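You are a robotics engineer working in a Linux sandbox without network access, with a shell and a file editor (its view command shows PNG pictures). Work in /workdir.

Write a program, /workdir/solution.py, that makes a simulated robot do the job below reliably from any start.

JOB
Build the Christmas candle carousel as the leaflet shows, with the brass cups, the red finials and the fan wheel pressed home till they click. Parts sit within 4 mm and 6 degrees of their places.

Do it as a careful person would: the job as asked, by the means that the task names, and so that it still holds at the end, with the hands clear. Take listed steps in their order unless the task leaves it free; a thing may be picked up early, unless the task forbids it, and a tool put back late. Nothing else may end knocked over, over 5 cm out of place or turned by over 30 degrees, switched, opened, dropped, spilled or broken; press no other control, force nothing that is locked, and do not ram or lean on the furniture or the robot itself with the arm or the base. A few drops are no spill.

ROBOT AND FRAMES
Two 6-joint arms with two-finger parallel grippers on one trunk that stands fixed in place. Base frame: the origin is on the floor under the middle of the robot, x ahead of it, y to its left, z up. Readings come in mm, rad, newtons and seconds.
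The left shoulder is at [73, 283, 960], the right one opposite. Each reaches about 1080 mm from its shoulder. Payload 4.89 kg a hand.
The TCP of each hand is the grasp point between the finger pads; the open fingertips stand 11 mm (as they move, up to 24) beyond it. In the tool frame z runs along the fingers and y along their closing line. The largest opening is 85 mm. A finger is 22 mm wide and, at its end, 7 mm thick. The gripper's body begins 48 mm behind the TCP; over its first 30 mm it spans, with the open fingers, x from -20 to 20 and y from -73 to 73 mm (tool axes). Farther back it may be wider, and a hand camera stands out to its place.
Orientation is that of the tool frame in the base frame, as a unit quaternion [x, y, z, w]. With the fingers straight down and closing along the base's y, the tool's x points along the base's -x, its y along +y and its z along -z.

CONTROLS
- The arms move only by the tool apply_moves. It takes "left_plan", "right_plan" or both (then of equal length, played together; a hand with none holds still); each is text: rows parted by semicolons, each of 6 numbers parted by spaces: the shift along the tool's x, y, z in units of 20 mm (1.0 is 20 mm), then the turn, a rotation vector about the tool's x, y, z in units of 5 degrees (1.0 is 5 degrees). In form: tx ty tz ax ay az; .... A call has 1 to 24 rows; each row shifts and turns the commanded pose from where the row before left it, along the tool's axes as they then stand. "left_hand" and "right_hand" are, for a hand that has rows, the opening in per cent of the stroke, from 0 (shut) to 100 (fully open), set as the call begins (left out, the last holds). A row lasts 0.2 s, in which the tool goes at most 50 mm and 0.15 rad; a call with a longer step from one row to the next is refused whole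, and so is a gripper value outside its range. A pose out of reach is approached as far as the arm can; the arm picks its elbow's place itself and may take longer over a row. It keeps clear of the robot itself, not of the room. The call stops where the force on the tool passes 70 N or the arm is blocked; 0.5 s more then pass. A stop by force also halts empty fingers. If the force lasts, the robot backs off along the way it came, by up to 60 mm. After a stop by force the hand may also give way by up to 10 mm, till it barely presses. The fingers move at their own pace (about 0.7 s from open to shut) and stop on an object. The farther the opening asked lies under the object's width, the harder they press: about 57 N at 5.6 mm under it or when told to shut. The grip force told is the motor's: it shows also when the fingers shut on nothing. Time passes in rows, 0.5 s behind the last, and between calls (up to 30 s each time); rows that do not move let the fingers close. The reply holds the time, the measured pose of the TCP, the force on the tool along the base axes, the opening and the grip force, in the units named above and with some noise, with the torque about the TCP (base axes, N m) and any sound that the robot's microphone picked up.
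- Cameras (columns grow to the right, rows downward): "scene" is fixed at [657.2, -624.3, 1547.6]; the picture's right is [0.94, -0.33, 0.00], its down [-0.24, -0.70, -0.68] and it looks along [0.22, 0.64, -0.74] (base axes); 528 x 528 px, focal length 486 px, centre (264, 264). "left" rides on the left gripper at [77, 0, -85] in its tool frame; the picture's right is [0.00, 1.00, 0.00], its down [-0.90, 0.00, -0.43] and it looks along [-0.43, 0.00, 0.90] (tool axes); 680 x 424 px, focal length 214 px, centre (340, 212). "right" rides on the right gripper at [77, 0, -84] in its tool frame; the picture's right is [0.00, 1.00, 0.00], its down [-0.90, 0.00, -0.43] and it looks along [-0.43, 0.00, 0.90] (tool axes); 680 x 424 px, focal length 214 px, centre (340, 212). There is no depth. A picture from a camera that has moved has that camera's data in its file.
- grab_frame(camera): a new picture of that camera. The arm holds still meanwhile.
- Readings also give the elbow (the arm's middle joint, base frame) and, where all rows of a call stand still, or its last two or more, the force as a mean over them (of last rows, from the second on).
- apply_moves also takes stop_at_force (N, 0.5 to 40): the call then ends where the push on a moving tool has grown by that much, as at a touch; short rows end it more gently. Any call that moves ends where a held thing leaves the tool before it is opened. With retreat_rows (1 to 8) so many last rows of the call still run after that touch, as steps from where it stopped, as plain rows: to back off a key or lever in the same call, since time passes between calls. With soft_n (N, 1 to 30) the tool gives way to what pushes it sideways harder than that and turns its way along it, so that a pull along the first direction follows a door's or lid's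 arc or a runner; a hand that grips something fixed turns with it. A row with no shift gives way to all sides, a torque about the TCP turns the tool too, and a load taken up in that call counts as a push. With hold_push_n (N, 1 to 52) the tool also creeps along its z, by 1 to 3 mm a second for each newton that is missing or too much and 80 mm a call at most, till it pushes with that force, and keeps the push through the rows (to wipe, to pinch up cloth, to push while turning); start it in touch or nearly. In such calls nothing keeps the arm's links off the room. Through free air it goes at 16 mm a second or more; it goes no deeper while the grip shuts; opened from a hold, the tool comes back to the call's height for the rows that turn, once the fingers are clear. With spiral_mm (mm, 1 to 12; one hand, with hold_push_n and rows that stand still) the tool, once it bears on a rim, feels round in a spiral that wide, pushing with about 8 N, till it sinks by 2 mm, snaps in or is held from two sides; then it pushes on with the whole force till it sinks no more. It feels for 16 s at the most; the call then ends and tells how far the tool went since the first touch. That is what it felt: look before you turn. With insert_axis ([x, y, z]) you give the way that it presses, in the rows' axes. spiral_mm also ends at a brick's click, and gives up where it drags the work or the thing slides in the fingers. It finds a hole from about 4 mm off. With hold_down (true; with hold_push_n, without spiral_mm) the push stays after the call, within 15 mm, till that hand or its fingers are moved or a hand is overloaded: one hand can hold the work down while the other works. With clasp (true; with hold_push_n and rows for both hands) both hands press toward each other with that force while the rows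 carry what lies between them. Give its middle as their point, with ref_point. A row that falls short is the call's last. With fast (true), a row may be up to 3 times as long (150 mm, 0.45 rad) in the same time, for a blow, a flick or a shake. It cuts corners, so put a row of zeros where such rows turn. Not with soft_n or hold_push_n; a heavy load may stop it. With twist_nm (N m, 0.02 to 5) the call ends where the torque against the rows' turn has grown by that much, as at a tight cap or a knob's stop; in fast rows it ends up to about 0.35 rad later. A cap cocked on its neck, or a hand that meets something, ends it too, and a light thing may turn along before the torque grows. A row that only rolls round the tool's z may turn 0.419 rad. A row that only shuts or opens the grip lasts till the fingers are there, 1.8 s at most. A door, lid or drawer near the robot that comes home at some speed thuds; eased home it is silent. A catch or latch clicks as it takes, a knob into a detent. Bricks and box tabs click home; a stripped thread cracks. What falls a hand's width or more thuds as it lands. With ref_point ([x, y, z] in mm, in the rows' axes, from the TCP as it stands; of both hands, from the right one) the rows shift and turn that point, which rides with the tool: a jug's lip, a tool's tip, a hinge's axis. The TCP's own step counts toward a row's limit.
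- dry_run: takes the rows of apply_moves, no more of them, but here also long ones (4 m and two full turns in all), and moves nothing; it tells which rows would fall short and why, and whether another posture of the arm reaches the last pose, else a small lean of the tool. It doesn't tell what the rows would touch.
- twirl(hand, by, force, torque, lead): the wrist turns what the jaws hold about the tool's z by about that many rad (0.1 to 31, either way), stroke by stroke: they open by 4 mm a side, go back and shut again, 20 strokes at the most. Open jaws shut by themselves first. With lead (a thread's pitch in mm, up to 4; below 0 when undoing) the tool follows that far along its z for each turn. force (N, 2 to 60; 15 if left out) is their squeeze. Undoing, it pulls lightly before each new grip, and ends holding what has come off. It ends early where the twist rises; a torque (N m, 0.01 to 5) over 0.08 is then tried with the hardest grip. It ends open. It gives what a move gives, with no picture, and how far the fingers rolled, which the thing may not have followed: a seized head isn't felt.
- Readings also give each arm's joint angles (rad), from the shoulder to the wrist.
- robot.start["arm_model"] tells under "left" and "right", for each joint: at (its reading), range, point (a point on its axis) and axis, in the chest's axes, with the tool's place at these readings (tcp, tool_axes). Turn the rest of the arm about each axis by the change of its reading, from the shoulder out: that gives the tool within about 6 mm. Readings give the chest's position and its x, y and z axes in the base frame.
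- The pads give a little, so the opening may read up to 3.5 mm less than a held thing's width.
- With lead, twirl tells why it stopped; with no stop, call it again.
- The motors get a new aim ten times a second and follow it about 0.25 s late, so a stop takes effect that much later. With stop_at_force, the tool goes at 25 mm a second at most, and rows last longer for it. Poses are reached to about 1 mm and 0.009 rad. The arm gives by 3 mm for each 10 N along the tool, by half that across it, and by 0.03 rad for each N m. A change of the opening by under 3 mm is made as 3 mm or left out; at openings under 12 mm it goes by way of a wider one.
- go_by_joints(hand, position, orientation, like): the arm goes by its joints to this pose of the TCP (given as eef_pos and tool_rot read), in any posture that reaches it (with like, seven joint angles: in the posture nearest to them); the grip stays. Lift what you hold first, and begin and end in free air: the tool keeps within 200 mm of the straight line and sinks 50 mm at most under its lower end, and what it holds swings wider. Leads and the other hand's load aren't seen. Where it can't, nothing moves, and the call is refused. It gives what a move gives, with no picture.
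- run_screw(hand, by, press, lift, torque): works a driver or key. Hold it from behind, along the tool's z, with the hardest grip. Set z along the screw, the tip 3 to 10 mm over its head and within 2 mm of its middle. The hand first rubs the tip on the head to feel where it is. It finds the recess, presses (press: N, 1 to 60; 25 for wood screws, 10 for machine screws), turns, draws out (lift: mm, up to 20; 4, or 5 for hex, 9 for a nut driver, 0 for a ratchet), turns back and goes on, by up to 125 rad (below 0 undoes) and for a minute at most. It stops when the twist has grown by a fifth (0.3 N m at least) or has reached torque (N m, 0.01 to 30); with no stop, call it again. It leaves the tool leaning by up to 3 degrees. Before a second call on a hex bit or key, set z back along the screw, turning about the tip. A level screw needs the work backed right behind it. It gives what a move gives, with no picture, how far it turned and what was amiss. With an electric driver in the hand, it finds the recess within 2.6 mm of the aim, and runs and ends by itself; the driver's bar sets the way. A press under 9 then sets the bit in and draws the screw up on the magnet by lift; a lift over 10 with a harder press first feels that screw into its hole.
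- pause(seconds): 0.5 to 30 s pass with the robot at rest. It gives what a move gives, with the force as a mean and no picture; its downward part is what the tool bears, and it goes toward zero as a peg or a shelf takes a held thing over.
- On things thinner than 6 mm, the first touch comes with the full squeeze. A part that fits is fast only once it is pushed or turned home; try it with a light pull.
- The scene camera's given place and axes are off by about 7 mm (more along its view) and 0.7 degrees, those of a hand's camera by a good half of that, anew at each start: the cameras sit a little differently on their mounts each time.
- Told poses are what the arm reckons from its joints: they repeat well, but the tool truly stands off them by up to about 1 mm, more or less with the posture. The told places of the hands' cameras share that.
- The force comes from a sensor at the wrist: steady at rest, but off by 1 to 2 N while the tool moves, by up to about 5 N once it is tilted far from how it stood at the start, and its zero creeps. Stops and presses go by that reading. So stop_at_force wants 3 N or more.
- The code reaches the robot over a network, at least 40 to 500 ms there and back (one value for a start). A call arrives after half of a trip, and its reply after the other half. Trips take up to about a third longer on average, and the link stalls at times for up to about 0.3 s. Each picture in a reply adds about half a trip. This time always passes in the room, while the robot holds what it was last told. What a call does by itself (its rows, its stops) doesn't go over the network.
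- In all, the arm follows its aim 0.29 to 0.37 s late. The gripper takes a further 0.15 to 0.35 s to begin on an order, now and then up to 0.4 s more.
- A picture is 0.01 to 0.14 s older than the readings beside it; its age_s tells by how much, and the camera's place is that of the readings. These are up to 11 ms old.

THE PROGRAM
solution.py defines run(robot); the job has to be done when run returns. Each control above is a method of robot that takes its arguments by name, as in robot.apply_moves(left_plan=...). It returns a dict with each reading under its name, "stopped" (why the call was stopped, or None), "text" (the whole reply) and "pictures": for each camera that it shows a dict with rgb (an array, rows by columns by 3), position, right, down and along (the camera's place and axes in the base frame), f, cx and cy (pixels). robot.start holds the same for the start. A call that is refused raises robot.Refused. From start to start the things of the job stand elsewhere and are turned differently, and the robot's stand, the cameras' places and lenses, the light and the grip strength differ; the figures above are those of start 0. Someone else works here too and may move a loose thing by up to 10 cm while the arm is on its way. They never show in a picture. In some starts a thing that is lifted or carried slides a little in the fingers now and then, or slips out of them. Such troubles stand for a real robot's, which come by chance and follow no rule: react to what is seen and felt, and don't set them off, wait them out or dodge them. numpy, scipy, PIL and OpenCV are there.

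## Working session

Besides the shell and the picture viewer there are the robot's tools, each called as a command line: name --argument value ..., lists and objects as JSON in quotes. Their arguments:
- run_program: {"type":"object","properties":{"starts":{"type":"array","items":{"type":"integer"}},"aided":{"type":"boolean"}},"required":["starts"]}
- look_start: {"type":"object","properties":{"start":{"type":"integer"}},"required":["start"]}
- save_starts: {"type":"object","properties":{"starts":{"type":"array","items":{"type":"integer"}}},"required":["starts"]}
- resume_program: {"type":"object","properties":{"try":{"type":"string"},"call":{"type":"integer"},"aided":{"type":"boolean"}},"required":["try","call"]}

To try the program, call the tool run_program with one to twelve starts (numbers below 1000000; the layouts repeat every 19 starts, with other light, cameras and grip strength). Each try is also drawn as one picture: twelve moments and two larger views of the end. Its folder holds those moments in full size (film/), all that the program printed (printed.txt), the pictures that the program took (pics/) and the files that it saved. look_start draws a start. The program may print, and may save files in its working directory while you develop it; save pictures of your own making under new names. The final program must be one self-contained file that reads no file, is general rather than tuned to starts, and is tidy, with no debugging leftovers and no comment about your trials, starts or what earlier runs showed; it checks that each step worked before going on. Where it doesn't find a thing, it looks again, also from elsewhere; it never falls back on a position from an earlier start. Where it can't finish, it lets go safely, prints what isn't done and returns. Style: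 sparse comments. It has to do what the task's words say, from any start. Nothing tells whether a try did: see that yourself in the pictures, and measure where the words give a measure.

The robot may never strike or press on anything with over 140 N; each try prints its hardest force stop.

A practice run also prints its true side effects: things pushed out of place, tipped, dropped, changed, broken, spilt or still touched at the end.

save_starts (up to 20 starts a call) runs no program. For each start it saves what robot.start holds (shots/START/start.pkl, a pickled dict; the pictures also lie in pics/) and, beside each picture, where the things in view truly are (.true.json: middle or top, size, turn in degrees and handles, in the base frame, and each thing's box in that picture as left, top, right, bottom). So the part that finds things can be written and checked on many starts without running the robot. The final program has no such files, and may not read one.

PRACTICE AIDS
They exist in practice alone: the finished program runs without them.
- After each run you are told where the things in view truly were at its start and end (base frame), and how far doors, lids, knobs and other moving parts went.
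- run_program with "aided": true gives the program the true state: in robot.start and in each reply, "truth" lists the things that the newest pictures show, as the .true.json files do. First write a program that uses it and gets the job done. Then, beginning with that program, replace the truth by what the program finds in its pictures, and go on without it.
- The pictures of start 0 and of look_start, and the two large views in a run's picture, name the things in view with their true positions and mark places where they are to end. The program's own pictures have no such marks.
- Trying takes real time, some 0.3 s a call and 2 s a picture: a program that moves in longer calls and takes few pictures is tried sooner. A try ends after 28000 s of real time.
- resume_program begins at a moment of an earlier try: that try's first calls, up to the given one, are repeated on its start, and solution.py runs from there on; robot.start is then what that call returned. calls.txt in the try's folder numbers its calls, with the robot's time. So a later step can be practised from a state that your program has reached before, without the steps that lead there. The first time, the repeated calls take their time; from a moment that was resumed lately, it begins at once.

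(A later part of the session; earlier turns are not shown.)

```bash
cd /workdir/dev; cat src/c_vision.py
```

```text
# ---------------------------------------------------------------- pictures

# Straight edges of the open gripper in the tool frame; the background lies left of each.
GRIPPER_EDGES = np.array([
    [9.91, -48.04, 9.05, 9.9, -42.94, 9.04], [7.46, -42.64, 11.17, -4.06, -42.56, 11.17],
    [-10.93, -42.61, 5.23, -10.93, -42.6, -23.09], [16.54, -31.38, -46.44, 16.55, -25.14, -53.75],
    [16.91, -33.25, -62.47, 16.91, -39.59, -55.02], [11.81, -71.34, -60.19, 11.81, -73.56, -42.7],
    [-11.99, -61.97, -40.69, -11.99, -60.66, -50.69], [6.86, -66.62, -32.82, 6.85, -62.51, -31.33],
    [9.72, -14.56, -47.92, 9.72, -9.07, -47.93], [9.73, -6.8, -48.23, 9.73, -1.6, -49.63],
    [6.83, -55.93, -21.21, 6.83, -55.85, -4.4]]).reshape(-1, 2, 3)
GLINTS = {"brass": (0, 4), "dark": (0, 4, 10, 18)}
MOUNT = Pose([77, 0, -84], turn(-25.5 * DEG * LEFT) @ spin(90 * DEG))


def sample(image, uv):
    uv = np.float32(uv).reshape(len(uv), -1, 2)
    return cv2.remap(image, uv[..., 0], uv[..., 1], cv2.INTER_LINEAR, borderMode=cv2.BORDER_REPLICATE)


def ramp(x, low, high):
    return np.clip((x - low) / (high - low), 0, 1)


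def peak(rows, where):
    """The fractional index of each row's greatest value, which is looked for in where."""
    k, i = np.arange(len(rows)), where[:, 1:-1].argmax(1) + 1
    a, b, c = rows[k, i - 1], rows[k, i], rows[k, i + 1]
    return i + np.clip((a - c) / np.minimum(2 * (a - 2 * b + c), -1e-9), -1, 1), b


class Camera:
    """A hand's camera. Its true seat on the hand is worked out from how it sees the open fingers."""

    def __init__(self, picture):
        self.f, self.centre = picture["f"], np.array([picture["cx"], picture["cy"]]) - 0.5
        self.size = np.array(picture["rgb"].shape[1::-1])
        self.seat, self.table_colour = MOUNT, None

    def pixels(self, points):
        return points[..., :2] / np.maximum(points[..., 2:], 8) * self.f + self.centre

    def calibrate(self, images):
        grey = np.median([cv2.cvtColor(image, cv2.COLOR_RGB2GRAY) for image in images], 0).astype(np.float32)
        along = np.repeat(GRIPPER_EDGES[:, 1] - GRIPPER_EDGES[:, 0], 9, 0)
        points = np.linspace(GRIPPER_EDGES[:, 0], GRIPPER_EDGES[:, 1], 9, axis=1).reshape(-1, 3)
        points, along = np.r_[points, points * [1, -1, 1]], np.r_[along, along * [-1, 1, -1]]

        def seat(x):
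            return MOUNT * Pose(x[:3], turn(x[3:6] * DEG))

        def seen(x):
            uv = self.pixels(seat(x).into(points))
            t = self.pixels(seat(x).into(points + 0.01 * along)) - uv
            t /= np.linalg.norm(t, axis=1)[:, None]
            return uv, t[:, ::-1] * [1, -1], t

        def contrast(x):
            uv, n, _ = seen(x)
            return (sample(soft, uv + 3 * n) - sample(soft, uv - 3 * n)).sum()

        soft = cv2.GaussianBlur(np.log(grey + 20), (0, 0), 2)
        grid = np.arange(-10.5, 11, 1.5)
        x = max((np.r_[p, 0, 0, 0, 0] for p in itertools.product(grid, grid, 2 * grid)), key=contrast)
        for reach in (6, 4, 2, 2):
            uv, n, t = seen(x)
            steps = np.arange(-reach - 2, reach + 2.01, 0.25)
            rows = sum(sample(grey, (uv + k * t)[:, None] + n[:, None] * steps[:, None]) for k in (-1, 0, 1))
            slope = ndimage.gaussian_filter1d(rows / 3, 3, axis=1, order=1)[:, 8:-8]
            index, strength = peak(slope, slope)
            edges = uv + n * (index / 4 - reach)[:, None]
            good = (strength > 1.5) & (uv > 3).all(1) & (uv < self.size - 4).all(1)
            x = least_squares(lambda x: np.r_[(((seen(x)[0] - edges) * n).sum(1) + x[6]) * good, 0.5 * x[3:6]], x,
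                              loss="cauchy", f_scale=1.5 if reach > 4 else 0.4).x
        self.seat = seat(x)


class View:
    """A picture, the pose it was taken from, and how much each pixel looks like each material."""

    def __init__(self, rgb, camera, tool, opening):
        self.camera, self.tool, self.pose = camera, tool, tool * camera.seat
        self.rgb = rgb
        self.blind = self.shadow([tool.out(hull) for hull in sum(gripper(opening), [])[:7]])
        self.blind[[0, -1]] = self.blind[:, [0, -1]] = 1
        self.racks = np.zeros_like(self.blind)
        logs = np.log(cv2.GaussianBlur(np.float32(rgb), (0, 0), 0.6) + 4)
        colour = np.dstack([logs[..., 0] - logs[..., 1], logs[..., 2] - logs[..., 1], logs[..., 1]])
        a, b, light = cv2.split(colour - self.table_colour(colour))
        yellow, warm = -b - 1.3 * a, ramp(a, 0.09, 0.16) * ramp(-b, 0.0, 0.08)
        red = ramp(a, 0.53, 0.75) * ramp(-yellow, 0.1, 0.4) * ramp(a + light, -1.6, -1.1)
        brass = ramp(yellow, 0.08, 0.35) * ramp(a, -0.02, 0.1)
        brown = ramp(a + b - 0.15 * light, 0.08, 0.18)
        tones = {
            "red": red, "brass": brass, "green": ramp(-a, 0.08, 0.28) * ramp(light, -2.6, -2.0),
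            "wood": warm * (1 - brown) * (1 - brass), "dark": warm * brown * (1 - red) * (1 - brass),
            "white": ramp(a + b, 0.04, 0.09) * ramp(-a, -0.18, -0.13) * ramp(light, -0.6, -0.3),
            "table": ramp(-np.hypot(a, b), -0.09, -0.04) * ramp(light, -1.3, -0.9),
            "black": 1.2 * (0.3 - light)}
        self.packed = {tone: np.uint8(np.clip(60 * image + 0.5, 0, 255)) for tone, image in tones.items()}

    def tone(self, name, uv=None):
        return (self.packed[name] if uv is None else sample(self.packed[name], uv)) / np.float32(60)

    def table_colour(self, colour):
        spots = np.array(list(itertools.product(range(700, 1060, 15), range(-600, 700, 15), [TABLE])))
        spots = spots[self.sees(spots)]
        known = self.camera.table_colour
        if len(spots) < 30:
            return known
        seen = sample(colour, self.project(spots))[:, 0]
        middle = np.median(seen, 0) if known is None else known
        for _ in range(3):
            alike = seen[np.hypot(*(seen - middle)[:, :2].T) < 0.05]
            if len(alike) >= 15:
                middle = np.percentile(alike, [50, 50, 60], axis=0).diagonal()
        self.camera.table_colour = np.float32(middle)
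        return self.camera.table_colour

    def project(self, points):
        return self.camera.pixels(self.pose.into(points))

    def shadow(self, hulls):
        mask = np.zeros(self.rgb.shape[:2], np.uint8)
        for hull in hulls:
            if self.pose.into(hull)[:, 2].max() > 8:
                cv2.fillConvexPoly(mask, cv2.convexHull(np.int32(self.project(hull) * 16)), 1, shift=4)
        return mask

    def mind(self, racks):
        """Wood has no outline in front of a rack."""
        self.racks = cv2.dilate(self.shadow(racks), disc(2))

    def with_blind(self, blind):
        view = copy.copy(self)
        view.blind = blind.copy()
        view.blind[[0, -1]] = view.blind[:, [0, -1]] = 1
        return view

    def sees(self, points):
        return (sample(self.blind, self.project(points))[:, 0] == 0) & (self.pose.into(points)[:, 2] > 30)

    def share(self, tone, points):
        """How much the points that are in sight look like a material."""
        points = points[self.sees(points)]
        return float(self.tone(tone, self.project(points)).mean()) if len(points) else math.nan

    def layer(self, image, origin, cell, shape, height):
        """The picture laid on a level grid; grid rows run along x."""
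        lens = np.array([[self.camera.f, 0, self.camera.centre[0]], [0, self.camera.f, self.camera.centre[1]], [0, 0, 1]])
        H = self.pose.R.T @ np.c_[cell * LEFT, cell * AHEAD, [*origin, height] - self.pose.p]
        laid = cv2.warpPerspective(image, lens @ H, shape[::-1], flags=cv2.INTER_LINEAR | cv2.WARP_INVERSE_MAP)
        laid[H[2, 0] * np.arange(shape[1]) + H[2, 1] * np.arange(shape[0])[:, None] + H[2, 2] < 30] = 0
        return laid

    def outlines(self, pieces, pose):
        """For each material of a shape: points on its visible outline, and the outline's normals in the picture."""
        eye = pose.into(self.pose.p)[2]
        painted, codes, found = np.zeros_like(self.blind), {}, {}
        for tone, corners in sorted(pieces, key=lambda piece: -abs(piece[1][:, 2].mean() - eye)):
            hull = pose.out(corners)
            inside = self.pose.into(hull)
            if inside[:, 2].min() < 20:
                continue
            uv = self.camera.pixels(inside)
            ring = cv2.convexHull(np.float32(uv), returnPoints=False)[:, 0]
            after = np.roll(ring, -1)
            cv2.fillConvexPoly(painted, np.int32(uv[ring] * 16), codes.setdefault(tone, len(codes) + 1), shift=4)
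            if not tone:
                continue
            sides = uv[after] - uv[ring]
            lengths = np.hypot(*sides.T) + 1e-9
            ends = np.cumsum(lengths)
            at = np.linspace(0, ends[-1], int(min(max(ends[-1] / 2.5, 10), 150)), endpoint=False)
            k = np.searchsorted(ends, at)
            short = ((ends[k] - at) / lengths[k])[:, None]
            found.setdefault(tone, []).append(
                np.c_[hull[ring[k]] * short + hull[after[k]] * (1 - short), sides[k, ::-1] * [1, -1] / lengths[k, None]])
        for tone, rows in found.items():
            points, normals = np.hsplit(np.vstack(rows), [3])
            across = self.project(points)[:, None] + normals[:, None] * np.array([[-1], [2], [-3], [3.5]])
            inner, outer = sample(painted, np.round(across[:, :2])).T == codes[tone]
            keep = inner & ~outer & ~sample(self.blind, across).any(1)
            if tone == "wood":
                keep &= ~sample(self.racks, across).any(1)
            if keep.any():
                yield tone, points[keep], normals[keep]

    def edges(self, tone, points, normals, reach):
        """How far along each normal, in pixels, the material really ends, and how clearly."""
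        uv = self.project(points)
        scale = self.camera.f / max(self.pose.into(points)[:, 2].mean(), 60)
        pixels = min(max(reach * scale, 2.5), 25)
        steps = np.arange(-int(2 * pixels) - 3, int(2 * pixels) + 4) / 2
        line = uv[:, None] + normals[:, None] * steps[:, None]
        rows = self.tone(tone, line)
        fall = np.minimum(rows[:, :-6] - rows[:, 6:], 1.5)
        if tone in ("brass", "dark"):
            # Glints look like other materials, so where the table begins counts for more.
            table = self.tone("table", line)
            near = np.max([self.tone(tone, line - depth * scale * normals[:, None]) for depth in GLINTS[tone]], 0)
            fall = np.maximum(0.6 * fall, (table[:, 6:] - table[:, :-6]) * near[:, :-6])
        index, clarity = peak(fall, fall * (1 - 0.5 * (steps[3:-3] / pixels) ** 2))
        offsets = steps[3] + index / 2
        if reach < 3:
            steps = offsets[:, None] + np.arange(-6, 5) / 2
            rows = np.float32(sample(self.rgb, uv[:, None] + normals[:, None] * steps[..., None]))
            change = ((rows[:, 2:] - rows[:, :-2]) * (rows[:, -1:] - rows[:, :1])).sum(2)
            offsets += (peak(change, change)[0] - 5) / 2
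        return offsets, ramp(clarity, 0.15, 0.45)


def fit(pieces, pose, views, slack, reaches=(5, 3, 2, 2), axes=np.eye(3), pivot=None, focus=None):
    """Moves a shape till its outline lies on the edges in the views. Gives the pose and a score of 0 to 1.

    slack: how far it is likely to be off along the axes (mm) and about them (degrees).
    """
    prior, stiffness = pose, 1 / (np.maximum(slack, 1e-3) * np.repeat([1, DEG], 3)) ** 2
    pivot = np.mean([corners.mean(0) for _, corners in pieces], 0) if pivot is None else pivot
    score = 0.0
    for reach in reaches:
        centre, rows = pose.out(pivot), []
        for number, view in enumerate(views):
            for tone, points, normals in view.outlines(pieces, pose):
                offsets, clarity = view.edges(tone, points, normals, reach)
                inside = view.pose.into(points)
                scale = view.camera.f / inside[:, 2:]
                pull = np.c_[normals, -(normals * inside[:, :2] / inside[:, 2:]).sum(1)] * scale @ view.pose.R.T
                near = 1.0 if focus is None else 0.01 + np.exp(-((points - focus) ** 2).sum(1) / 2 / 9 ** 2)
                rows.append(np.c_[pull @ axes, np.cross(points - centre, pull) @ axes, offsets, clarity,
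                                  clarity * near, scale, np.full(len(points), number)])
        if not rows:
            return pose, 0.0
        rows = np.vstack(rows)
        J, (offsets, clarity, weights, scale, numbers) = rows[:, :6], rows[:, 6:].T
        numbers = numbers.astype(int)
        weights = weights * np.minimum(1, 60 / (np.bincount(numbers, weights) + 1e-6))[numbers]
        gone = np.r_[(centre - prior.out(pivot)) @ axes, rotvec(pose.R @ prior.R.T) @ axes]
        step = np.zeros(6)
        for spread in np.array([1, 0.5, 0.25, 0.25])[:, None] * reach * scale + 0.3:
            w = weights / (1 + ((offsets - J @ step) / spread) ** 2)
            step = np.linalg.solve(J.T * w @ J + np.diag(stiffness), J.T @ (w * offsets) - stiffness * gone)
        pose = pose.turned(turn(axes @ step[3:]), centre).moved(axes @ step[:3])
        hits = clarity * np.exp(-((offsets - J @ step) / (0.7 + 0.5 * scale)) ** 2 / 2)
        shares = np.sort(np.bincount(numbers, hits) / (np.bincount(numbers) + 6))
        score = float(shares[len(shares) // 3:].mean())
    return pose, score


SLIDES = np.array(list(itertools.product(np.arange(-7, 7.1, 0.5), np.arange(-7, 7.1, 0.5), np.arange(-6, 6.1, 2))))


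def slide(kind, held, pads, view):
    """How a held part has most likely slid between the pads, as a pose in the tool frame, and how much speaks for it.

    Colours fail in the hand's shadow, so any edge counts.
    """
    rows = [np.c_[view.tool.into(points), normals] for _, points, normals in view.outlines(kind.pieces, view.tool * held)]
    if sum(map(len, rows)) < 30:
        return Pose(0 * UP), 0.0
    points, normals = np.hsplit(np.vstack(rows), [3])
    x, z, angle = SLIDES.T
    arm = points - pads
    moved = points + np.c_[x, 0 * x, z][:, None] + np.cross(LEFT, arm) * (angle * DEG)[:, None, None]
    uv = view.project(view.tool.out(moved))
    soft = cv2.GaussianBlur(np.float32(view.rgb), (0, 0), 0.6)
    slopes = [cv2.Scharr(soft, -1, *order) for order in ((1, 0), (0, 1))]
    xx, xy, yy = (sample((slopes[i] * slopes[j]).sum(2), uv) for i, j in ((0, 0), (0, 1), (1, 1)))
    u, v = normals.T
    contrast = np.sqrt(abs(xx * u * u + 2 * xy * u * v + yy * v * v))
    contrast /= np.percentile(contrast, 90, axis=0) + 80
    weights = 0.25 + v * v
    crisp = 0.75 * np.tanh(contrast) @ weights / weights.sum() - 0.0012 * (x * x + z * z) - 0.002 * angle ** 2
    firm = (np.hypot(x, z) < 1.1) & (angle == 0)
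    x, z, angle = SLIDES[crisp.argmax()]
    return Pose(0 * UP).turned(turn(angle * DEG * LEFT), pads).moved([x, 0, z]), crisp.max() - crisp[firm].max()


def best_turn(kind, pose, views):
    """The pose turned about its own axis till holes, blades and the like are where they are seen."""
    marks = [(tone, corners.mean(0)) for tone, corners in kind.pieces if apart(corners.mean(0), (0, 0)) > 20]
    angles = np.arange(0, kind.period, 1.5 * DEG)
    turns, likeness = pose.R @ np.array([spin(a) for a in angles]), np.zeros(len(angles))
    for tone, mark in marks:
        points = turns @ mark + pose.p
        for view in views:
            shown = view.sees(points)
            if shown.any():
                seen = np.minimum(view.tone(tone, view.project(points))[:, 0], 2.5)
                likeness += shown * (seen - np.median(seen[shown]))
    return Pose(pose.p, turns[ndimage.gaussian_filter1d(likeness, 1, mode="wrap").argmax()])


def best_views(views, point, count):
    shown = [view for view in views if view.sees(point + 12 * np.r_[np.eye(3), -np.eye(3)]).sum() > 3]
    return sorted(shown, key=lambda view: norm(view.pose.p - point))[:count]


class Survey:
    """What several views agree on: where each material is, and from that where the parts are."""
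    ORIGIN, CELL, SHAPE = np.array([500.0, -800.0]), 3.0, (240, 560)

    def __init__(self, views):
        self.views, self.layers = views, {}
        self.bare = cv2.morphologyEx(np.uint8(self.layer("table", TABLE) > 0.55), cv2.MORPH_OPEN, np.ones((3, 3)))
        labels = ndimage.label(cv2.morphologyEx(self.bare, cv2.MORPH_CLOSE, np.ones((9, 9))))[0]
        self.bare &= labels == np.bincount(labels[self.bare > 0]).argmax()
        self.table = cv2.fillConvexPoly(np.zeros_like(self.bare), cv2.convexHull(cv2.findNonZero(self.bare)), 1)
        self.area = cv2.dilate(self.table, disc(4))
        self.racks = list(self.find_racks())
        for view in views:
            view.mind(self.racks)

    def layer(self, tone, height):
        height = 5 * round(height / 5)
        if (tone, height) not in self.layers:
            total = np.zeros(self.SHAPE + (3,), np.float32)
            for view in self.views:
                image = np.dstack([view.tone(tone), view.tone("table"), np.ones(view.blind.shape, np.float32)])
                laid = view.layer(image * (1 - view.blind[..., None]), self.ORIGIN, self.CELL, self.SHAPE, height)
                x, y = (np.indices(self.SHAPE) * self.CELL).T.T + (self.ORIGIN - view.pose.p[:2])[:, None, None]
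                total += laid * (1 / (1 + (x * x + y * y) / 350 ** 2) ** 2)[..., None]
            against = 0 if tone == "table" else total[..., 1]
            self.layers[tone, height] = np.maximum(total[..., 0] - against, 0) / (total[..., 2] + 0.03)
        return self.layers[tone, height]

    def points(self, cells, height=TABLE):
        return np.c_[self.ORIGIN + self.CELL * np.reshape(cells, (-1, 2)), np.full(np.size(cells) // 2, height)]

    def cells(self, points):
        cells = np.int32(np.round((np.asarray(points)[:, :2] - self.ORIGIN) / self.CELL))
        return tuple(np.clip(cells, 0, np.array(self.SHAPE) - 1).T)

    def leaflet(self, explained):
        """Points over whatever large thing covers the table but is no part and no rack."""
        known = np.zeros_like(self.bare)
        known[self.cells(explained)] = 1
        covered = self.table & ~self.bare & ~cv2.dilate(known, disc(6))
        depth = cv2.distanceTransform(cv2.morphologyEx(covered, cv2.MORPH_OPEN, disc(14)), cv2.DIST_L2, 3)
        return self.points(np.argwhere(depth > 0)) + np.outer(20 + 4 * self.CELL * depth[depth > 0], UP)

    def find_racks(self):
        wood = self.layer("wood", RACK) * self.area
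        labels, count = ndimage.label(cv2.morphologyEx(np.uint8(ndimage.binary_fill_holes(wood > 0.6)), cv2.MORPH_OPEN, disc(7)))
        for label in range(1, count + 1):
            middle, sides, angle = cv2.minAreaRect(np.float32(np.argwhere(labels == label)))
            corners = self.points(cv2.boxPoints((middle, (sides[0] + 1, sides[1] + 1), angle)))[:, :2]
            if np.mean(wood[labels == label]) > 0.85:
                yield slab(corners, TABLE, RACK)

    def guesses(self, kind):
        """For each spot that looks like a cross-section of the kind, the likeliest stances."""
        tries = []
        for pose, odds in kind.stances((0, 0)):
            height = pose.out(kind.middle)[2] + {CANDLE: 15, PILLAR: 40}.get(kind, 0) * (pose.tilt < 0.1)
            section = pose.out(kind.skin)
            section = section[(abs(section[:, 2] - height) < 6) & (kind is not FAN or np.hypot(*section[:, :2].T) < 17)]
            cells = np.int32(np.round(section[:, ::-1][:, 1:] / self.CELL))
            size = abs(cells).max() + 4
            shape = cv2.fillConvexPoly(np.zeros((2 * size + 1,) * 2, np.float32), cv2.convexHull(cells + size), 1)
            rim = cv2.dilate(shape, disc(3)) - cv2.dilate(shape, disc(1))
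            match = cv2.filter2D(self.layer(kind.tone, height), -1, shape / shape.sum() - rim / rim.sum())
            tries.append((pose, odds, (match + odds) * self.area))
        best = np.max([match for _, _, match in tries], 0)
        size = int(max(kind.radius * (kind is not FAN), 15) / self.CELL)
        cells = np.argwhere((best == ndimage.maximum_filter(best, 2 * size + 1)) & (best > 0.2))
        for cell in sorted(cells, key=lambda cell: -best[tuple(cell)])[:STOCK[kind] + (2 if kind.radius > 50 else 7)]:
            low, stances = np.maximum(cell - size, 0), []
            for pose, odds, match in tries:
                window = match[low[0]:cell[0] + size + 1, low[1]:cell[1] + size + 1]
                at = low + np.unravel_index(window.argmax(), window.shape)
                stances.append((window.max(), pose.moved(self.points(at, 0)[0]), odds))
            stances.sort(key=lambda entry: -entry[0])
            tilts = [round(pose.tilt, 2) for _, pose, _ in stances]
            yield [entry[1:] for k, entry in enumerate(stances) if entry[0] > 0.12 and tilts[:k].count(tilts[k]) < 8]

    def find(self, kind):
        """Gives (score, pose) for everything that may be a part of this kind."""
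        for stances in self.guesses(kind):
            views = best_views(self.views, stances[0][0].out(kind.middle), 7)
            score, pose = likeliest(kind, stances, views)
            core = pose.out(0.6 * kind.sparse + 0.4 * kind.middle)
            if self.area[self.cells(core)].mean() > 0.9:
                yield score, pose


def resting_slack(pose, shift, twist):
    lean = 0.3 if math.sin(pose.tilt) < 0.05 else 1.5
    return shift, shift, 1, lean, lean, twist


def likeliest(kind, stances, views):
    """The stance that fits the views best, as (score, pose)."""
    def turned(pose):
        return best_turn(kind, pose, views) if kind.period and not kind.flat else pose

    def fitted(stances, views, reaches):
        fits = [(*fit(kind.pieces, turned(pose), views, resting_slack(pose, 8, 15), reaches), odds)
                for pose, odds in stances]
        return sorted(fits, key=lambda entry: -entry[1] - entry[2])

    rough = fitted(stances, views[:5], (9, 5))
    pose, score, odds = fitted([(pose, odds) for pose, _, odds in rough[:4]], views, (6, 4, 2, 2))[0]
    leaning, better = fit(kind.pieces, pose, views, (8, 8, 8, 12, 12, 12), (6, 4, 3, 2, 2))
    return (better - 0.12, leaning) if better - 0.12 > score + max(odds, 0) else (score + odds, pose)


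def disc(radius):
    return cv2.getStructuringElement(cv2.MORPH_ELLIPSE, (2 * radius + 1,) * 2)
```

```bash
cd /workdir/dev; cat src/d_arm.py src/e_plan.py
```

```text
# ---------------------------------------------------------------- arms

UPPER_ARM, FOREARM, WRIST_BACK, WRIST_SIDE, WRIST_LINK = 425.0, 392.0, 242.0, 134.0, 100.0
STROKE = 85.0


def aimed(heading, tilt):
    """A tool that points down and, by the tilt, toward the heading. Its camera is at the back."""
    return spin(heading) @ turn(-tilt * LEFT) @ np.diag([-1.0, 1, -1])


def dot(a, b):
    return (a * b).sum(-1)


class Posture:
    """How an arm stands with its tool at one pose, or at each of many."""

    def __init__(self, arm, p, R):
        z = R[..., 2]
        wrist = p - WRIST_BACK * z - arm.root
        radius = np.maximum(np.hypot(wrist[..., 0], wrist[..., 1]), 2 * WRIST_SIDE)
        heading = np.arctan2(wrist[..., 1], wrist[..., 0]) + np.arcsin(arm.side * WRIST_SIDE / radius)
        self.out = np.stack([np.cos(heading), np.sin(heading), 0 * heading], -1)
        across = np.cross(UP, self.out)
        self.link = np.cross(z, across)
        self.link /= np.linalg.norm(self.link, axis=-1, keepdims=True) + 1e-9
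        knuckle = wrist - WRIST_LINK * self.link
        self.forward = dot(knuckle, self.out)
        self.rise = knuckle[..., 2]
        self.span = np.hypot(self.forward, self.rise)
        self.roll = np.arctan2(dot(R[..., 1], self.link), -dot(R[..., 0], self.link))
        self.tilt = np.arccos(np.clip(-z[..., 2], -1, 1))
        bend = np.arccos(np.clip((UPPER_ARM ** 2 + self.span ** 2 - FOREARM ** 2) / (2 * UPPER_ARM * self.span), -1, 1))
        lean = (np.arctan2(self.forward, self.rise) - bend)[..., None]
        elbow = UPPER_ARM * (np.sin(lean) * self.out + np.cos(lean) * UP)
        end = knuckle + arm.side * 127 * across
        self.joints = arm.root + np.stack([wrist, knuckle, (knuckle + end) / 2, end]
                                          + [end + k * (elbow - end) for k in (0.2, 0.4, 0.6)], -2)

    def strain(self):
        """How awkward the posture is; endless where the arm can't take it."""
        possible = (self.span < 797) & (self.forward > 290) & (abs(self.roll) < 2.9) & (self.tilt < 62 * DEG)
        return np.where(possible, (self.tilt / 0.7) ** 2 + ramp(self.span, 765, 797) + 0.15 * abs(self.roll), np.inf)


class Arm:
    def __init__(self, robot, hand):
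        self.robot, self.hand, self.side = robot, hand, 1 if hand == "left" else -1
        self.root = np.add(robot.start["chest position"], robot.start["arm_model"][hand]["point"][0])
        self.camera, self.offsets = Camera(robot.start["pictures"][hand]), []
        self.part, self.grasp, self.held, self.gripped, self.heard = None, None, None, 0.0, ""
        self.read(robot.start)
        self.aim = self.pose

    def read(self, reply):
        hand = self.hand
        self.pose = Pose(reply[hand + "_eef_pos"], Rotation.from_quat(reply[hand + "_tool_rot"]).as_matrix())
        self.force, self.width = np.array(reply[hand + "_contact_force"], float), reply[hand + "_width"]
        self.heard += str(reply.get("heard", ""))

    def play(self, poses, step=35.0, still=0, opening=None, pushing=False, **options):
        """Leads the tool through the poses. Gives why it was stopped, or None.

        Rows start from the measured pose, except while the arm pushes and so lags behind its aim.
        """
        if not pushing:
            self.aim = self.pose
        if opening is not None:
            options[self.hand + "_hand"] = round(100 * opening / STROKE, 1)
        path = [self.aim]
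        for goal in poses:
            last = path[-1]
            count = math.ceil(max(norm(goal.p - last.p) / step, last.angle_to(goal) / 0.135, 1e-3))
            path += [last.toward(goal, k / count) for k in range(1, count + 1)]
        path += path[-1:] * still
        rows = [np.r_[a.into(b.p) / 20, rotvec(a.R.T @ b.R) / (5 * DEG)] for a, b in zip(path, path[1:])]
        for first in range(0, len(rows), 24):
            plan = "; ".join(" ".join("%.5f" % value for value in row) for row in rows[first:first + 24])
            reply = self.robot.apply_moves(**{self.hand + "_plan": plan}, **options)
            self.read(reply)
            LOG.move(self, reply, path[min(first + 24, len(rows))], options)  #DEV
            if reply["stopped"]:
                self.aim = self.pose
                return reply["stopped"]
        self.aim = path[-1]
        return None

    def in_reach(self, pose):
        """The pose, drawn in toward the shoulder if it is too far."""
        for _ in range(3):
            posture = Posture(self, pose.p, pose.R)
            pose = pose.moved(-posture.out * max(posture.forward - math.sqrt(806 ** 2 - posture.rise ** 2), 0))
        return pose

    def column(self, pose, start, end):
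        """Poses straight over a pose, from one height to another."""
        heights = np.linspace(start, end, math.ceil(abs(end - start) / 34) + 1)[1:]
        return [self.in_reach(pose.moved((height - pose.p[2]) * UP)) for height in heights]

    def sweep(self, start, goal, height):
        """Level poses round the shoulder from over start to over goal, with no joint near its end."""
        def state(pose):
            arm = pose.p - self.root
            return np.r_[apart(pose.p, self.root), bearing(arm), Posture(self, pose.p, pose.R).roll, pose.axis]

        first, last = state(start), state(goal)
        angle = abs(last - first)[1:3].sum() + between(start.axis, goal.axis)
        count = math.ceil(max(apart(start.p, goal.p) / 33, angle / 0.14, 1))
        poses = []
        for radius, heading, roll, *z in np.linspace(first, last, count + 1):
            p, z = np.r_[(self.root + radius * level(heading))[:2], height], unit(z)
            x = -Posture(self, p, swing(UP, z)).link
            poses.append(self.in_reach(Pose(p, np.c_[x, np.cross(z, x), z] @ spin(roll))))
        return poses

    def picture(self):
        """A picture, the tool's pose as it was taken, and the opening."""
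        picture = self.robot.grab_frame(camera=self.hand)["pictures"][self.hand]
        u, _, vt = np.linalg.svd(np.c_[picture["right"], picture["down"], picture["along"]])
        tool = Pose(picture["position"], u @ vt) * MOUNT.inv()
        self.offsets.append(tool.p - self.pose.p)
        LOG.picture(self, picture, tool.moved(-np.median(self.offsets, 0)))  #DEV
        return picture["rgb"], tool.moved(-np.median(self.offsets, 0)), self.width


# ---------------------------------------------------------------- planning

class Ground:
    """How high things stand, seen from above, with their outlines widened by 2, 4, 8, 16 and 64 mm."""
    CELL = 2.0

    def __init__(self, points, floor=TABLE):
        self.floor, self.origin = floor, points[:, :2].min(0) - 70
        self.shape = np.int32((points[:, :2].max(0) + 70 - self.origin) / self.CELL)
        heights = np.zeros(self.shape.prod(), np.uint8)
        np.maximum.at(heights, self.index(points), np.uint8(np.clip(points[:, 2] - floor + 0.5, 0, 255)))
        maps = [cv2.dilate(heights.reshape(self.shape), disc(cells)) for cells in (1, 2, 4, 8)]
        self.maps = [m.ravel() for m in maps + [cv2.dilate(maps[-1], disc(8), iterations=3)]]

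    def index(self, points):
        i, j = (np.clip(np.int32((points[..., k] - self.origin[k]) / self.CELL + 0.5), 0, self.shape[k] - 1) for k in (0, 1))
        return i * self.shape[1] + j

    def gaps(self, points, *levels):
        """For each set of points, the least height over the ground at each level of widening."""
        index, heights = self.index(points), points[..., 2] - self.floor
        return [(heights - self.maps[k][index]).min(-1) for k in levels]


@functools.lru_cache(None)
def hand_points(opening):
    fingers, rest = gripper(opening)
    palm = skin(rest[2:3], 5)
    return [np.float32(skin(fingers, 4)), np.float32(np.r_[skin(rest, 10), palm[palm[:, 2] > -60]])]


def spread(p, R, points):
    """The points of a tool, for each of many poses."""
    return points @ np.float32(R).transpose(0, 2, 1) + np.float32(p)[:, None]


class Grasp:
    """A way to hold a part: the tool's pose in the part's frame, before any turn about the part's axis."""

    def __init__(self, pose, width, cost, across=None):
        self.pose, self.width, self.cost, self.across = pose, round(width), cost, across
        self.lean = between(pose.axis, -UP)


TURNS = np.array([spin(k * 15 * DEG) for k in range(24)])


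@functools.lru_cache(None)
def grasps(kind):
    """For each hold and lean, the best places of the pads that reach so far down and so far past the axis."""
    found, falls = [], any(45 < tilt < 135 for tilt in kind.rests)
    leans = (0, 10, 20, 30, 38, 45, 52, 59) + (75, 90, 105, 128) * falls
    for (low, high, width, floor, *across), lean in itertools.product(kind.holds, leans):
        R = aimed(0, lean * DEG)
        tips = np.array([[x, 0, z] for x in range(-16, 25) for z in range(low - 24, high + 8)], float)

        def margins(points):
            x, _, z = ((points - tips[:, None]) @ R).T
            return np.minimum(11 - abs(x), np.minimum(-z, 38 + z)).T

        line = margins(np.outer(np.arange(low + 0.5, high), UP))
        length, depth = (line > 1).sum(1), line.max(1)
        cost = 8 / np.maximum(length, 0.1) + 2 / np.maximum(depth, 0.1) + 0.003 * abs(tips[:, 2] - kind.middle[2])
        wide = kind.skin @ spin(sum(across) * DEG)
        wide = np.unique(np.round(wide[abs(wide[:, 1]) > width / 2 + 0.8] * [0.5, 0, 0.5]), axis=0) * 2
        cost[(length < 4) | (depth < 2.5) | (margins(np.r_[wide, [[0, 0, -99]]]).max(1) > -0.8)] = np.inf
        x, _, z = ((kind.height * UP - tips[:, None]) @ R).T[:, 0]
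        cost[(z < -43 - fingertip(width)) & (abs(x) < 22)] = np.inf
        past, lowest = tips[:, 0] + 11 * abs(math.cos(lean * DEG)), tips[:, 2] - 11 * math.sin(lean * DEG)
        chosen = set()
        limits = (99, 7.5, 6, 4.5) if falls and lean > 25 else (99,)
        for most, least in itertools.product(limits, np.linspace(floor, high - 7, 4)):
            allowed = np.where((past <= most) & (lowest >= least), cost, np.inf)
            if allowed.min() < np.inf:
                chosen.add(allowed.argmin())
        for k, flip, along in itertools.product(sorted(chosen), (0, math.pi), (0, -45, 45) if kind is BAR else [0]):
            pose = Pose(tips[k] - fingertip(width) * R[:, 2] + along * AHEAD, R @ spin(flip))
            found.append(Grasp(pose, width, cost[k] + abs(along) / 30, *across))
    return found


def hand_cost(ground, p, R, opening):
    """What it costs to have the hand at each pose, for how near it comes to things."""
    fingers, rest = hand_points(opening)
    touching, near, close = ground.gaps(spread(p, R, fingers), 0, 1, 2)
    body, beside, wide = ground.gaps(spread(p, R, rest), 1, 2, 3)
    cost = 1.2 * (near < 1) + 0.4 * (close < 1) + 0.5 * ramp(-touching, -4, -1.5) + 1.2 * (beside < 4) + 0.4 * (wide < 8)
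    return np.where((touching < 1.4) | (body < 4), np.inf, cost)


def arm_cost(ground, posture):
    gap = ground.gaps(posture.joints, 4)[0] - 62
    return posture.strain() + np.where(gap < 3, np.inf, ramp(-gap, -25, -3))


class Stop:
    """A pose at which a part is taken or left, with the cost of each arm, grasp and turn about the part's axis.

    symmetry: the turn about its axis that makes no difference here, 0 for any. rise: the way out of a hole.
    """

    def __init__(self, kind, pose, arms, holds, symmetry, extra=0.0, rise=0.0, seat=None, added=0.0):
        self.kind, self.pose, self.arms, self.holds = kind, pose, arms, holds
        self.extra, self.seat, self.checked = extra, seat, False
        self.stride = max(round(symmetry / (15 * DEG)), 1)
        self.R = pose.R @ TURNS @ np.array([grasp.pose.R for grasp in holds])[:, None]
        self.p = pose.out(np.array([grasp.pose.p for grasp in holds]) @ TURNS.transpose(0, 2, 1)).transpose(1, 0, 2)
        tips = np.array([fingertip(grasp.width) for grasp in holds])[:, None]
        lowest = self.p[..., 2] + tips * self.R[..., 2, 2] - 11 * abs(self.R[..., 2, 0])
        barred = [[grasp.across is not None and (15 * k - grasp.across) % 180 > 0 for k in range(24)] for grasp in holds]
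        self.own = np.where(np.array(barred) | (lowest < TABLE + 1.4), np.inf, 4 * abs(self.R[..., 2, 1]))
        self.own = self.own + np.array([np.where(Posture(arm, self.p + (rise + 25) * UP, self.R).span < 804, 0, np.inf)
                                        for arm in arms])
        self.own += added
        self.rate(self.own + np.array([Posture(arm, self.p, self.R).strain() for arm in arms]))

    def rate(self, cost):
        """best: for each arm, grasp and turn, the least cost among the turns that make no difference."""
        self.cost = cost
        folded = np.float32(cost.reshape(*cost.shape[:2], -1, self.stride).min(2) + self.extra)
        self.best = np.tile(folded, 24 // self.stride) if self.stride > 1 else folded

    def check(self, ground):
        """Adds the cost of coming near other things, or near the part itself with the open hand."""
        itself = Ground(self.pose.out(self.kind.skin), self.pose.out(self.kind.corners)[:, 2].min() - 60)
        room = np.full(self.p.shape[:2], np.inf)
        self.opening, widths = np.zeros(room.shape, int), np.array([[grasp.width] for grasp in self.holds])
        for width in np.unique(widths):
            some = np.isfinite(self.cost).any(0) & (widths == width)
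            shut = room.copy()
            shut[some] = hand_cost(ground, self.p[some], self.R[some], width)
            for play, extra in ((18, 0), (9, 1)):
                some &= room > shut + extra
                p, R = self.p[some], self.R[some]
                fingers, rest = hand_points(width + play)
                bumps = (itself.gaps(spread(p, R, fingers), 0)[0] < 1) | (itself.gaps(spread(p, R, rest), 0)[0] < 3)
                cost = np.maximum(shut[some], hand_cost(ground, p, R, width + play)) + np.where(bumps, np.inf, extra)
                self.opening[some] = np.where(cost < room[some], width + play, self.opening[some])
                room[some] = np.minimum(room[some], cost)
        self.rate(self.own + room + np.array([arm_cost(ground, Posture(arm, self.p, self.R)) for arm in self.arms]))
        self.checked = True

    def hand(self, arm, grasp, turn_index):
        """The tool's pose and the opening, for the cheapest turn that comes to the same as the given one."""
        turns = np.arange(turn_index % self.stride, 24, self.stride)
        k = turns[self.cost[arm, grasp, turns].argmin()]
        return Pose(self.p[grasp, k], self.R[grasp, k]), int(self.opening[grasp, k])


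def first_move(start, relays, goals, ground):
    """The cheapest way from the start to any goal in up to four moves.

    Gives its cost and its first move as (arm, grasp, hand that takes, stop, hand that leaves), or None.
    """
    holding = np.array([[grasp.cost + 1.5] for grasp in start.holds], np.float32)
    while True:
        layers = [[(stop.best, [stop]) for stop in goals]]
        for _ in range(3 if relays else 0):
            costs = np.array(np.broadcast_arrays(*[cost for cost, _ in layers[-1]], relays[0].best))[:-1] + holding
            least, which = costs.min(0), costs.argmin(0)
            onward = [(stop, stop.best + least) for stop in relays]
            layers.append([(stop.best + total.min() - stop.extra, [stop] + layers[-1][which.flat[total.argmin()]][1])
                           for stop, total in onward])
        taking = start.best + holding
        totals, chain = min(((taking + cost, chain) for cost, chain in sum(layers, [])), key=lambda way: way[0].min())
        if totals.min() == np.inf:
            return np.inf, None
        unchecked = [stop for stop in [start] + chain if not stop.checked]
        if not unchecked:
            arm, grasp, k = np.unravel_index(totals.argmin(), totals.shape)
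            return totals.min(), (start.arms[arm], start.holds[grasp], start.hand(arm, grasp, k), chain[0],
                                  chain[0].hand(arm, grasp, k))
        for stop in unchecked:
            stop.check(ground)
```

```bash
cd /workdir/dev; cat src/f_world.py
```

```text
# ---------------------------------------------------------------- what is where

class Part:
    def __init__(self, kind, pose, views=()):
        self.kind, self.pose, self.views = kind, pose, list(views)
        self.seat, self.seen_close = None, False

    @property
    def middle(self):
        return self.pose.out(self.kind.middle)

    @property
    def top(self):
        return self.pose.out(self.kind.corners)[:, 2].max()

    @property
    def racked(self):
        return self.pose.tilt < 0.1 and TABLE + 2.5 < self.pose.p[2] < RACK - 4

    def land(self):
        """Makes the height exact if it is nearly that of the table or of a rack's hole."""
        lowest = self.pose.out(self.kind.corners)[:, 2].min()
        floor = RACK - self.kind.peg if self.racked else TABLE
        if abs(floor - lowest) < 3.5 and self.kind is not TURNTABLE:
            self.pose = self.pose.moved((floor - lowest) * UP)

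    def overlaps(self, other):
        return any(a.kind.contains(a.pose.into(b.pose.out(b.kind.sparse))).mean() > 0.15
                   for a, b in ((self, other), (other, self)))


class Seat:
    """Where a part belongs, in the frame of the base or of the turntable. depth: how far it slides in."""

    def __init__(self, kind, at, depth, symmetry=0, clicks=False):
        self.kind, self.local, self.depth, self.symmetry, self.clicks = kind, Pose(at), depth, symmetry * DEG, clicks
        self.part, self.pressed, self.seen = None, False, False

    @property
    def done(self):
        return self.part is not None and (self.pressed or not self.clicks)


def leaflet_steps():
    return ([Seat(TURNTABLE, 8 * UP, 12, symmetry=60)]
            + [Seat(TREE, p + 20.5 * UP, 8) for p in TREE_HOLES]
            + [Seat(CUP, p + 10 * UP, 10, clicks=True) for p in CUP_HOLES]
            + [Seat(PILLAR, p + 7 * UP, 13) for p in PILLAR_HOLES]
            + [Seat(BAR, 130 * UP, 60, symmetry=180)]
            + [Seat(FINIAL, p + 144 * UP, 12, clicks=True) for p in PILLAR_HOLES]
            + [Seat(CANDLE, p + 25 * UP, 14) for p in CUP_HOLES]
            + [Seat(FAN, 174.5 * UP, 15.5, symmetry=45, clicks=True), Seat(STAR, 200 * UP, 10, symmetry=180)])


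class World:
    def __init__(self):
        self.seats, self.parts, self.racks = leaflet_steps(), [], []
        self.base, self.survey, self.fixed = None, None, np.zeros((0, 3))
        self.stale = True

    def loose(self, kind=None):
        return [part for part in self.parts if not part.seat and part is not self.base and kind in (None, part.kind)]

    def lacking(self, kind):
        return STOCK[kind] - sum(part.kind is kind for part in self.parts)

    def ground(self, without=None):
        points = [part.pose.out(part.kind.skin) for part in self.parts if part is not without]
        return Ground(np.vstack(points + [self.fixed, box((450, 1250), (-750, 750), [TABLE])]))

    def in_base(self, seat):
        return self.seats[0].local * seat.local if seat.kind is TREE else seat.local

    def place_of(self, seat):
        return self.base.pose * self.in_base(seat)

    def set_base(self, pose):
        self.base.pose = Pose([*pose.p[:2], TABLE], spin(pose.yaw))
        for seat in self.seats:
            if seat.part:
                seat.part.pose = self.place_of(seat)

    def turn_seat(self, seat, pose):
        """Notes how a part is turned in its seat."""
        seat.local = Pose(seat.local.p, seat.local.R @ spin((self.place_of(seat).inv() * pose).yaw))
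        self.set_base(self.base.pose)

    def fill(self, seat, part):
        seat.part, seat.pressed, seat.seen, part.seat = part, False, False, seat
        self.turn_seat(seat, part.pose)

    def forget(self, part):
        if part.seat:
            part.seat.part = None
        self.parts.remove(part)

    def carousel(self, turning=False):
        """What is built, in the base's frame. Unless asked for, the pieces that turn have no colour and only hide."""
        pieces = list(BASE.pieces)
        for seat in filter(lambda seat: seat.part, self.seats):
            for tone, corners in placed(seat.kind.pieces, self.in_base(seat)):
                turns = seat.kind in (TURNTABLE, TREE, FAN, STAR) and apart(corners.mean(0), (0, 0)) > 3
                pieces.append(("" if turns and not turning else tone, corners))
        return pieces

    def unhidden(self, views, point, own=None):
        """The views, blind where other parts stand in front of a point."""
        hulls = [corners for part in self.parts if part is not own for _, corners in placed(part.kind.pieces, part.pose)]
        middles = np.array([corners.mean(0) for corners in hulls])
        masked = []
        for view in views:
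            nearer = np.linalg.norm(middles - view.pose.p, axis=1) < norm(point - view.pose.p)
            front = [hulls[k] for k in np.flatnonzero(nearer & (middles[:, 2] > point[2]))]
            masked.append(view.with_blind(view.blind | view.shadow(front)))
        return masked

    def locate_carousel(self, views):
        pose, score = fit(self.carousel(), self.base.pose, views, (6, 6, 0.3, 0.1, 0.1, 4), (7, 4, 2, 2), pivot=20 * UP)
        LOG.say("carousel", round(score, 2), pose.p, round(pose.yaw / DEG, 1), LOG.truth("base", pose.p))  #DEV
        if score < 0.25:
            raise Trouble("the base is not where it was")
        self.set_base(pose)
        seat = self.seats[0]
        if seat.part:
            pieces = TURNTABLE.pieces + sum((placed(TREE.pieces, s.local) for s in self.seats[1:4] if s.part), [])
            starts = [seat.part.pose] + [best_turn(TURNTABLE, seat.part.pose, views)] * (not any(s.part for s in self.seats[1:4]))
            fits = [fit(pieces, start, views, (0.7, 0.7, 0.2, 0.1, 0.1, 15), (9, 5, 3, 2), pivot=30 * UP) for start in starts]
            self.turn_seat(seat, max(fits, key=lambda entry: entry[1])[0])

    def locate_seat(self, seat, views):
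        """The seat's pose, from what is seen right round it."""
        self.locate_carousel(views)
        rim = self.place_of(seat).out(seat.depth * UP)
        pose = self.base.pose
        if seat.kind is not BAR:
            pose, _ = fit(self.carousel(True), pose, views, (2, 2, 0.05, 0.01, 0.01, 0.01), (4, 2, 2), focus=rim)
            LOG.say("hole", pose.p - self.base.pose.p)  #DEV
        return Pose([*(pose * self.in_base(seat)).p[:2], self.place_of(seat).p[2]], self.place_of(seat).R)

    def refit(self, part, views):
        """Brings a loose part's pose in line with new views of it."""
        kind = part.kind
        views = self.unhidden(views + best_views(part.views, part.middle, 3), part.middle, part)
        pose, score = fit(kind.pieces, part.pose, views, resting_slack(part.pose, 4, 8), (7, 4, 2, 2))
        if not part.seen_close and (kind in (CUP, TREE, FINIAL) or score < 0.4):
            better, other = likeliest(kind, list(kind.stances(pose.out(kind.middle))), views)
            LOG.say("other", round(better, 2), other.p, round(other.tilt / DEG))  #DEV
            if better > score + 0.1 and (between(other.axis, pose.axis) > 8 * DEG or norm(other.p - pose.p) > 3):
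                pose = other
        newest = fit(kind.pieces, pose, views[:1], (1, 1, 0.5, 0.3, 0.3, 1), (2,))[1]
        LOG.say("refit", kind.name, round(score, 2), round(newest, 2), pose.out(kind.height / 2 * UP), round(pose.tilt / DEG), "moved", pose.p - part.pose.p, LOG.truth(kind.name, pose.p))  #DEV
        if newest < (0.12 if kind is PILLAR else 0.22):
            raise Trouble("the %s is not where it was" % kind.name)
        part.pose, part.seen_close = pose, True
        part.land()

    def sits(self, seat, views):
        """Whether the seat's part is seen to be down in it."""
        kind, place = seat.kind, self.place_of(seat)
        views = self.unhidden(views, place.out(kind.middle), seat.part)
        if kind is FAN:
            place = best_turn(kind, place, views)
        lean = 50 / kind.height
        pose, score = fit(kind.pieces, place, views, (0.8, 0.8, 3, lean, lean, 10 * bool(kind.period)), (6, 4, 2, 2), pivot=0 * UP)
        high, limit = pose.p[2] - place.p[2], 4.5 if seat.done or not seat.clicks else 8
        LOG.say("sits", kind.name, round(score, 2), pose.p - place.p, round(pose.tilt / DEG, 1), LOG.truth(kind.name, pose.p))  #DEV
        if score < 0.33 or high > limit or pose.tilt > 6 * DEG:
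            return False
        if kind.period and kind is not BAR:
            self.turn_seat(seat, pose)
        seat.seen = True
        return True

    def watch(self, view, carried):
        """Notes bare table, and whether any loose part in the view has gone from its place."""
        survey = self.survey
        table = view.tone("table") * (1 - view.blind)
        survey.bare |= survey.table & (view.layer(table, survey.ORIGIN, survey.CELL, survey.SHAPE, TABLE) > 0.9)
        for part in self.loose():
            kind = part.kind
            body = np.vstack([corners.mean(0) + 0.5 * (corners - corners.mean(0)) for tone, corners in kind.pieces if tone == kind.tone])
            body = part.pose.out(body)
            if part is not carried and norm(part.middle - view.pose.p) < 450 and view.sees(body).mean() > 0.8:
                if view.share("table", body) > 0.6 and view.share(kind.tone, body) < 0.1:
                    LOG.say("gone", kind.name, part.middle)  #DEV
                    self.stale = True

    def take_stock(self, views):
        """Works out from a round of views what is built and where everything else is."""
        self.survey = survey = Survey(views)
        self.racks = survey.racks
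        self.parts = [part for part in self.parts if part.seat]
        self.find_base(views)
        hidden = {}
        for seat in filter(lambda seat: seat.part, self.seats):
            if not self.sits(seat, best_views(views, seat.part.middle, 7)) and not (seat.pressed and seat.seen):
                if seat.seen:
                    hidden[seat] = seat.part
                self.forget(seat.part)
        wanted = filter(self.lacking, STOCK)
        found = [(score, Part(kind, pose, views)) for kind in wanted for score, pose in survey.find(kind)]
        for score, part in sorted(found, key=lambda entry: -entry[0]):
            spare = self.lacking(part.kind) - (score < 0.52) * sum(seat.kind is part.kind for seat in hidden)
            if score > (0.33 if part.kind is PILLAR else 0.4) and spare > 0 and not any(map(part.overlaps, self.parts)):
                part.land()
                self.parts.append(part)
                self.adopt(part)
                LOG.say("found", part.kind.name, round(score, 2), part.pose.out(part.kind.height / 2 * UP), round(part.pose.tilt / DEG), LOG.truth(part.kind.name, part.pose.p))  #DEV
        # A part that was seen in its seat before and turns up nowhere else is only hard to see.
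        for seat, part in hidden.items():
            if not seat.part and self.lacking(seat.kind):
                seat.part = part
                self.parts.append(part)
        self.racks = [rack for rack in self.racks if all(apart(rack.mean(0), fan.middle) > 80 for fan in self.loose(FAN))]
        self.racks += [slab(circle(50, 16) + part.pose.p[:2], TABLE, RACK) for part in self.loose(TURNTABLE) if part.racked]
        racks = skin(self.racks, 3.0) if self.racks else np.zeros((0, 3))
        self.fixed = np.r_[racks, survey.leaflet(np.vstack([racks] + [part.pose.out(part.kind.skin) for part in self.parts]))]
        self.stale = False

    def find_base(self, views):
        found = sorted(self.survey.find(BASE), key=lambda entry: -entry[0]) if self.base is None or not self.parts else []
        if self.parts:
            found = [self.search_carousel(views)]
        if not found or found[0][0] < 0.3:
            raise Trouble("the base is not found")
        pose = found[0][1]
        if self.base:
            pose = Pose(pose.p, spin(self.base.pose.yaw + wrap(pose.yaw - self.base.pose.yaw, math.pi)))
        self.base = Part(BASE, pose)
        self.parts.append(self.base)
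        self.set_base(pose)
        self.locate_carousel(best_views(views, pose.p, 7))

    def search_carousel(self, views):
        """Finds the base with parts on it, as (score, pose)."""
        views = best_views(views, self.base.pose.p, 7)
        dark = self.survey.layer("dark", RACK)
        cover = cv2.filter2D(dark, -1, np.float32(disc(35))) * self.survey.area
        centre = self.survey.points(np.unravel_index(cover.argmax(), cover.shape))[0]
        starts = [self.base.pose] + [Pose(centre, self.base.pose.R @ spin(a * DEG)) for a in range(-48, 49, 8)]
        fits = [fit(self.carousel(), start, views, (15, 15, 0.3, 0.1, 0.1, 6), (14, 8, 4, 2), pivot=20 * UP) for start in starts]
        return max(fits, key=lambda entry: entry[1])[::-1]

    def adopt(self, part):
        """Takes a part that turns up in an empty seat as placed."""
        for seat in self.seats:
            offset = self.place_of(seat).into(part.pose.p)
            if seat.kind is part.kind and not seat.part and apart(offset, (0, 0)) < 3 and part.pose.tilt < 5 * DEG:
                if -4 < offset[2] < (7 if seat.clicks else 2.5) and (seat.kind is not TREE or self.seats[0].part):
                    self.fill(seat, part)

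    def room(self, without, keep_out):
        """For each cell of the table, how far it is to the nearest thing or edge."""
        survey = self.survey
        free = survey.bare.copy()
        for points in [self.fixed, keep_out] + [part.pose.out(part.kind.skin) for part in self.parts if part is not without]:
            free[survey.cells(points)] = 0
        return cv2.distanceTransform(free, cv2.DIST_L2, 5) * survey.CELL

    def free_spots(self, part, radius, keep_out):
        """Spots well apart on the bare table, near ones first, each with a cost for being far or cramped."""
        room = self.room(part, keep_out)
        cells = np.argwhere(room > radius + 14)
        points = self.survey.points(cells)
        costs = (ramp(-room[tuple(cells.T)], -radius - 40, -radius - 14) + np.linalg.norm(points - part.middle, axis=1) / 600
                 + ramp(points[:, 0], 800, 1000) + ramp(abs(points[:, 1]), 250, 650))
        spots = []
        while len(spots) < 18 and len(points):
            best = costs.argmin()
            spots.append((points[best], costs[best]))
            far = np.linalg.norm(points - points[best], axis=1) > 75
            points, costs = points[far], costs[far]
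        return spots
```

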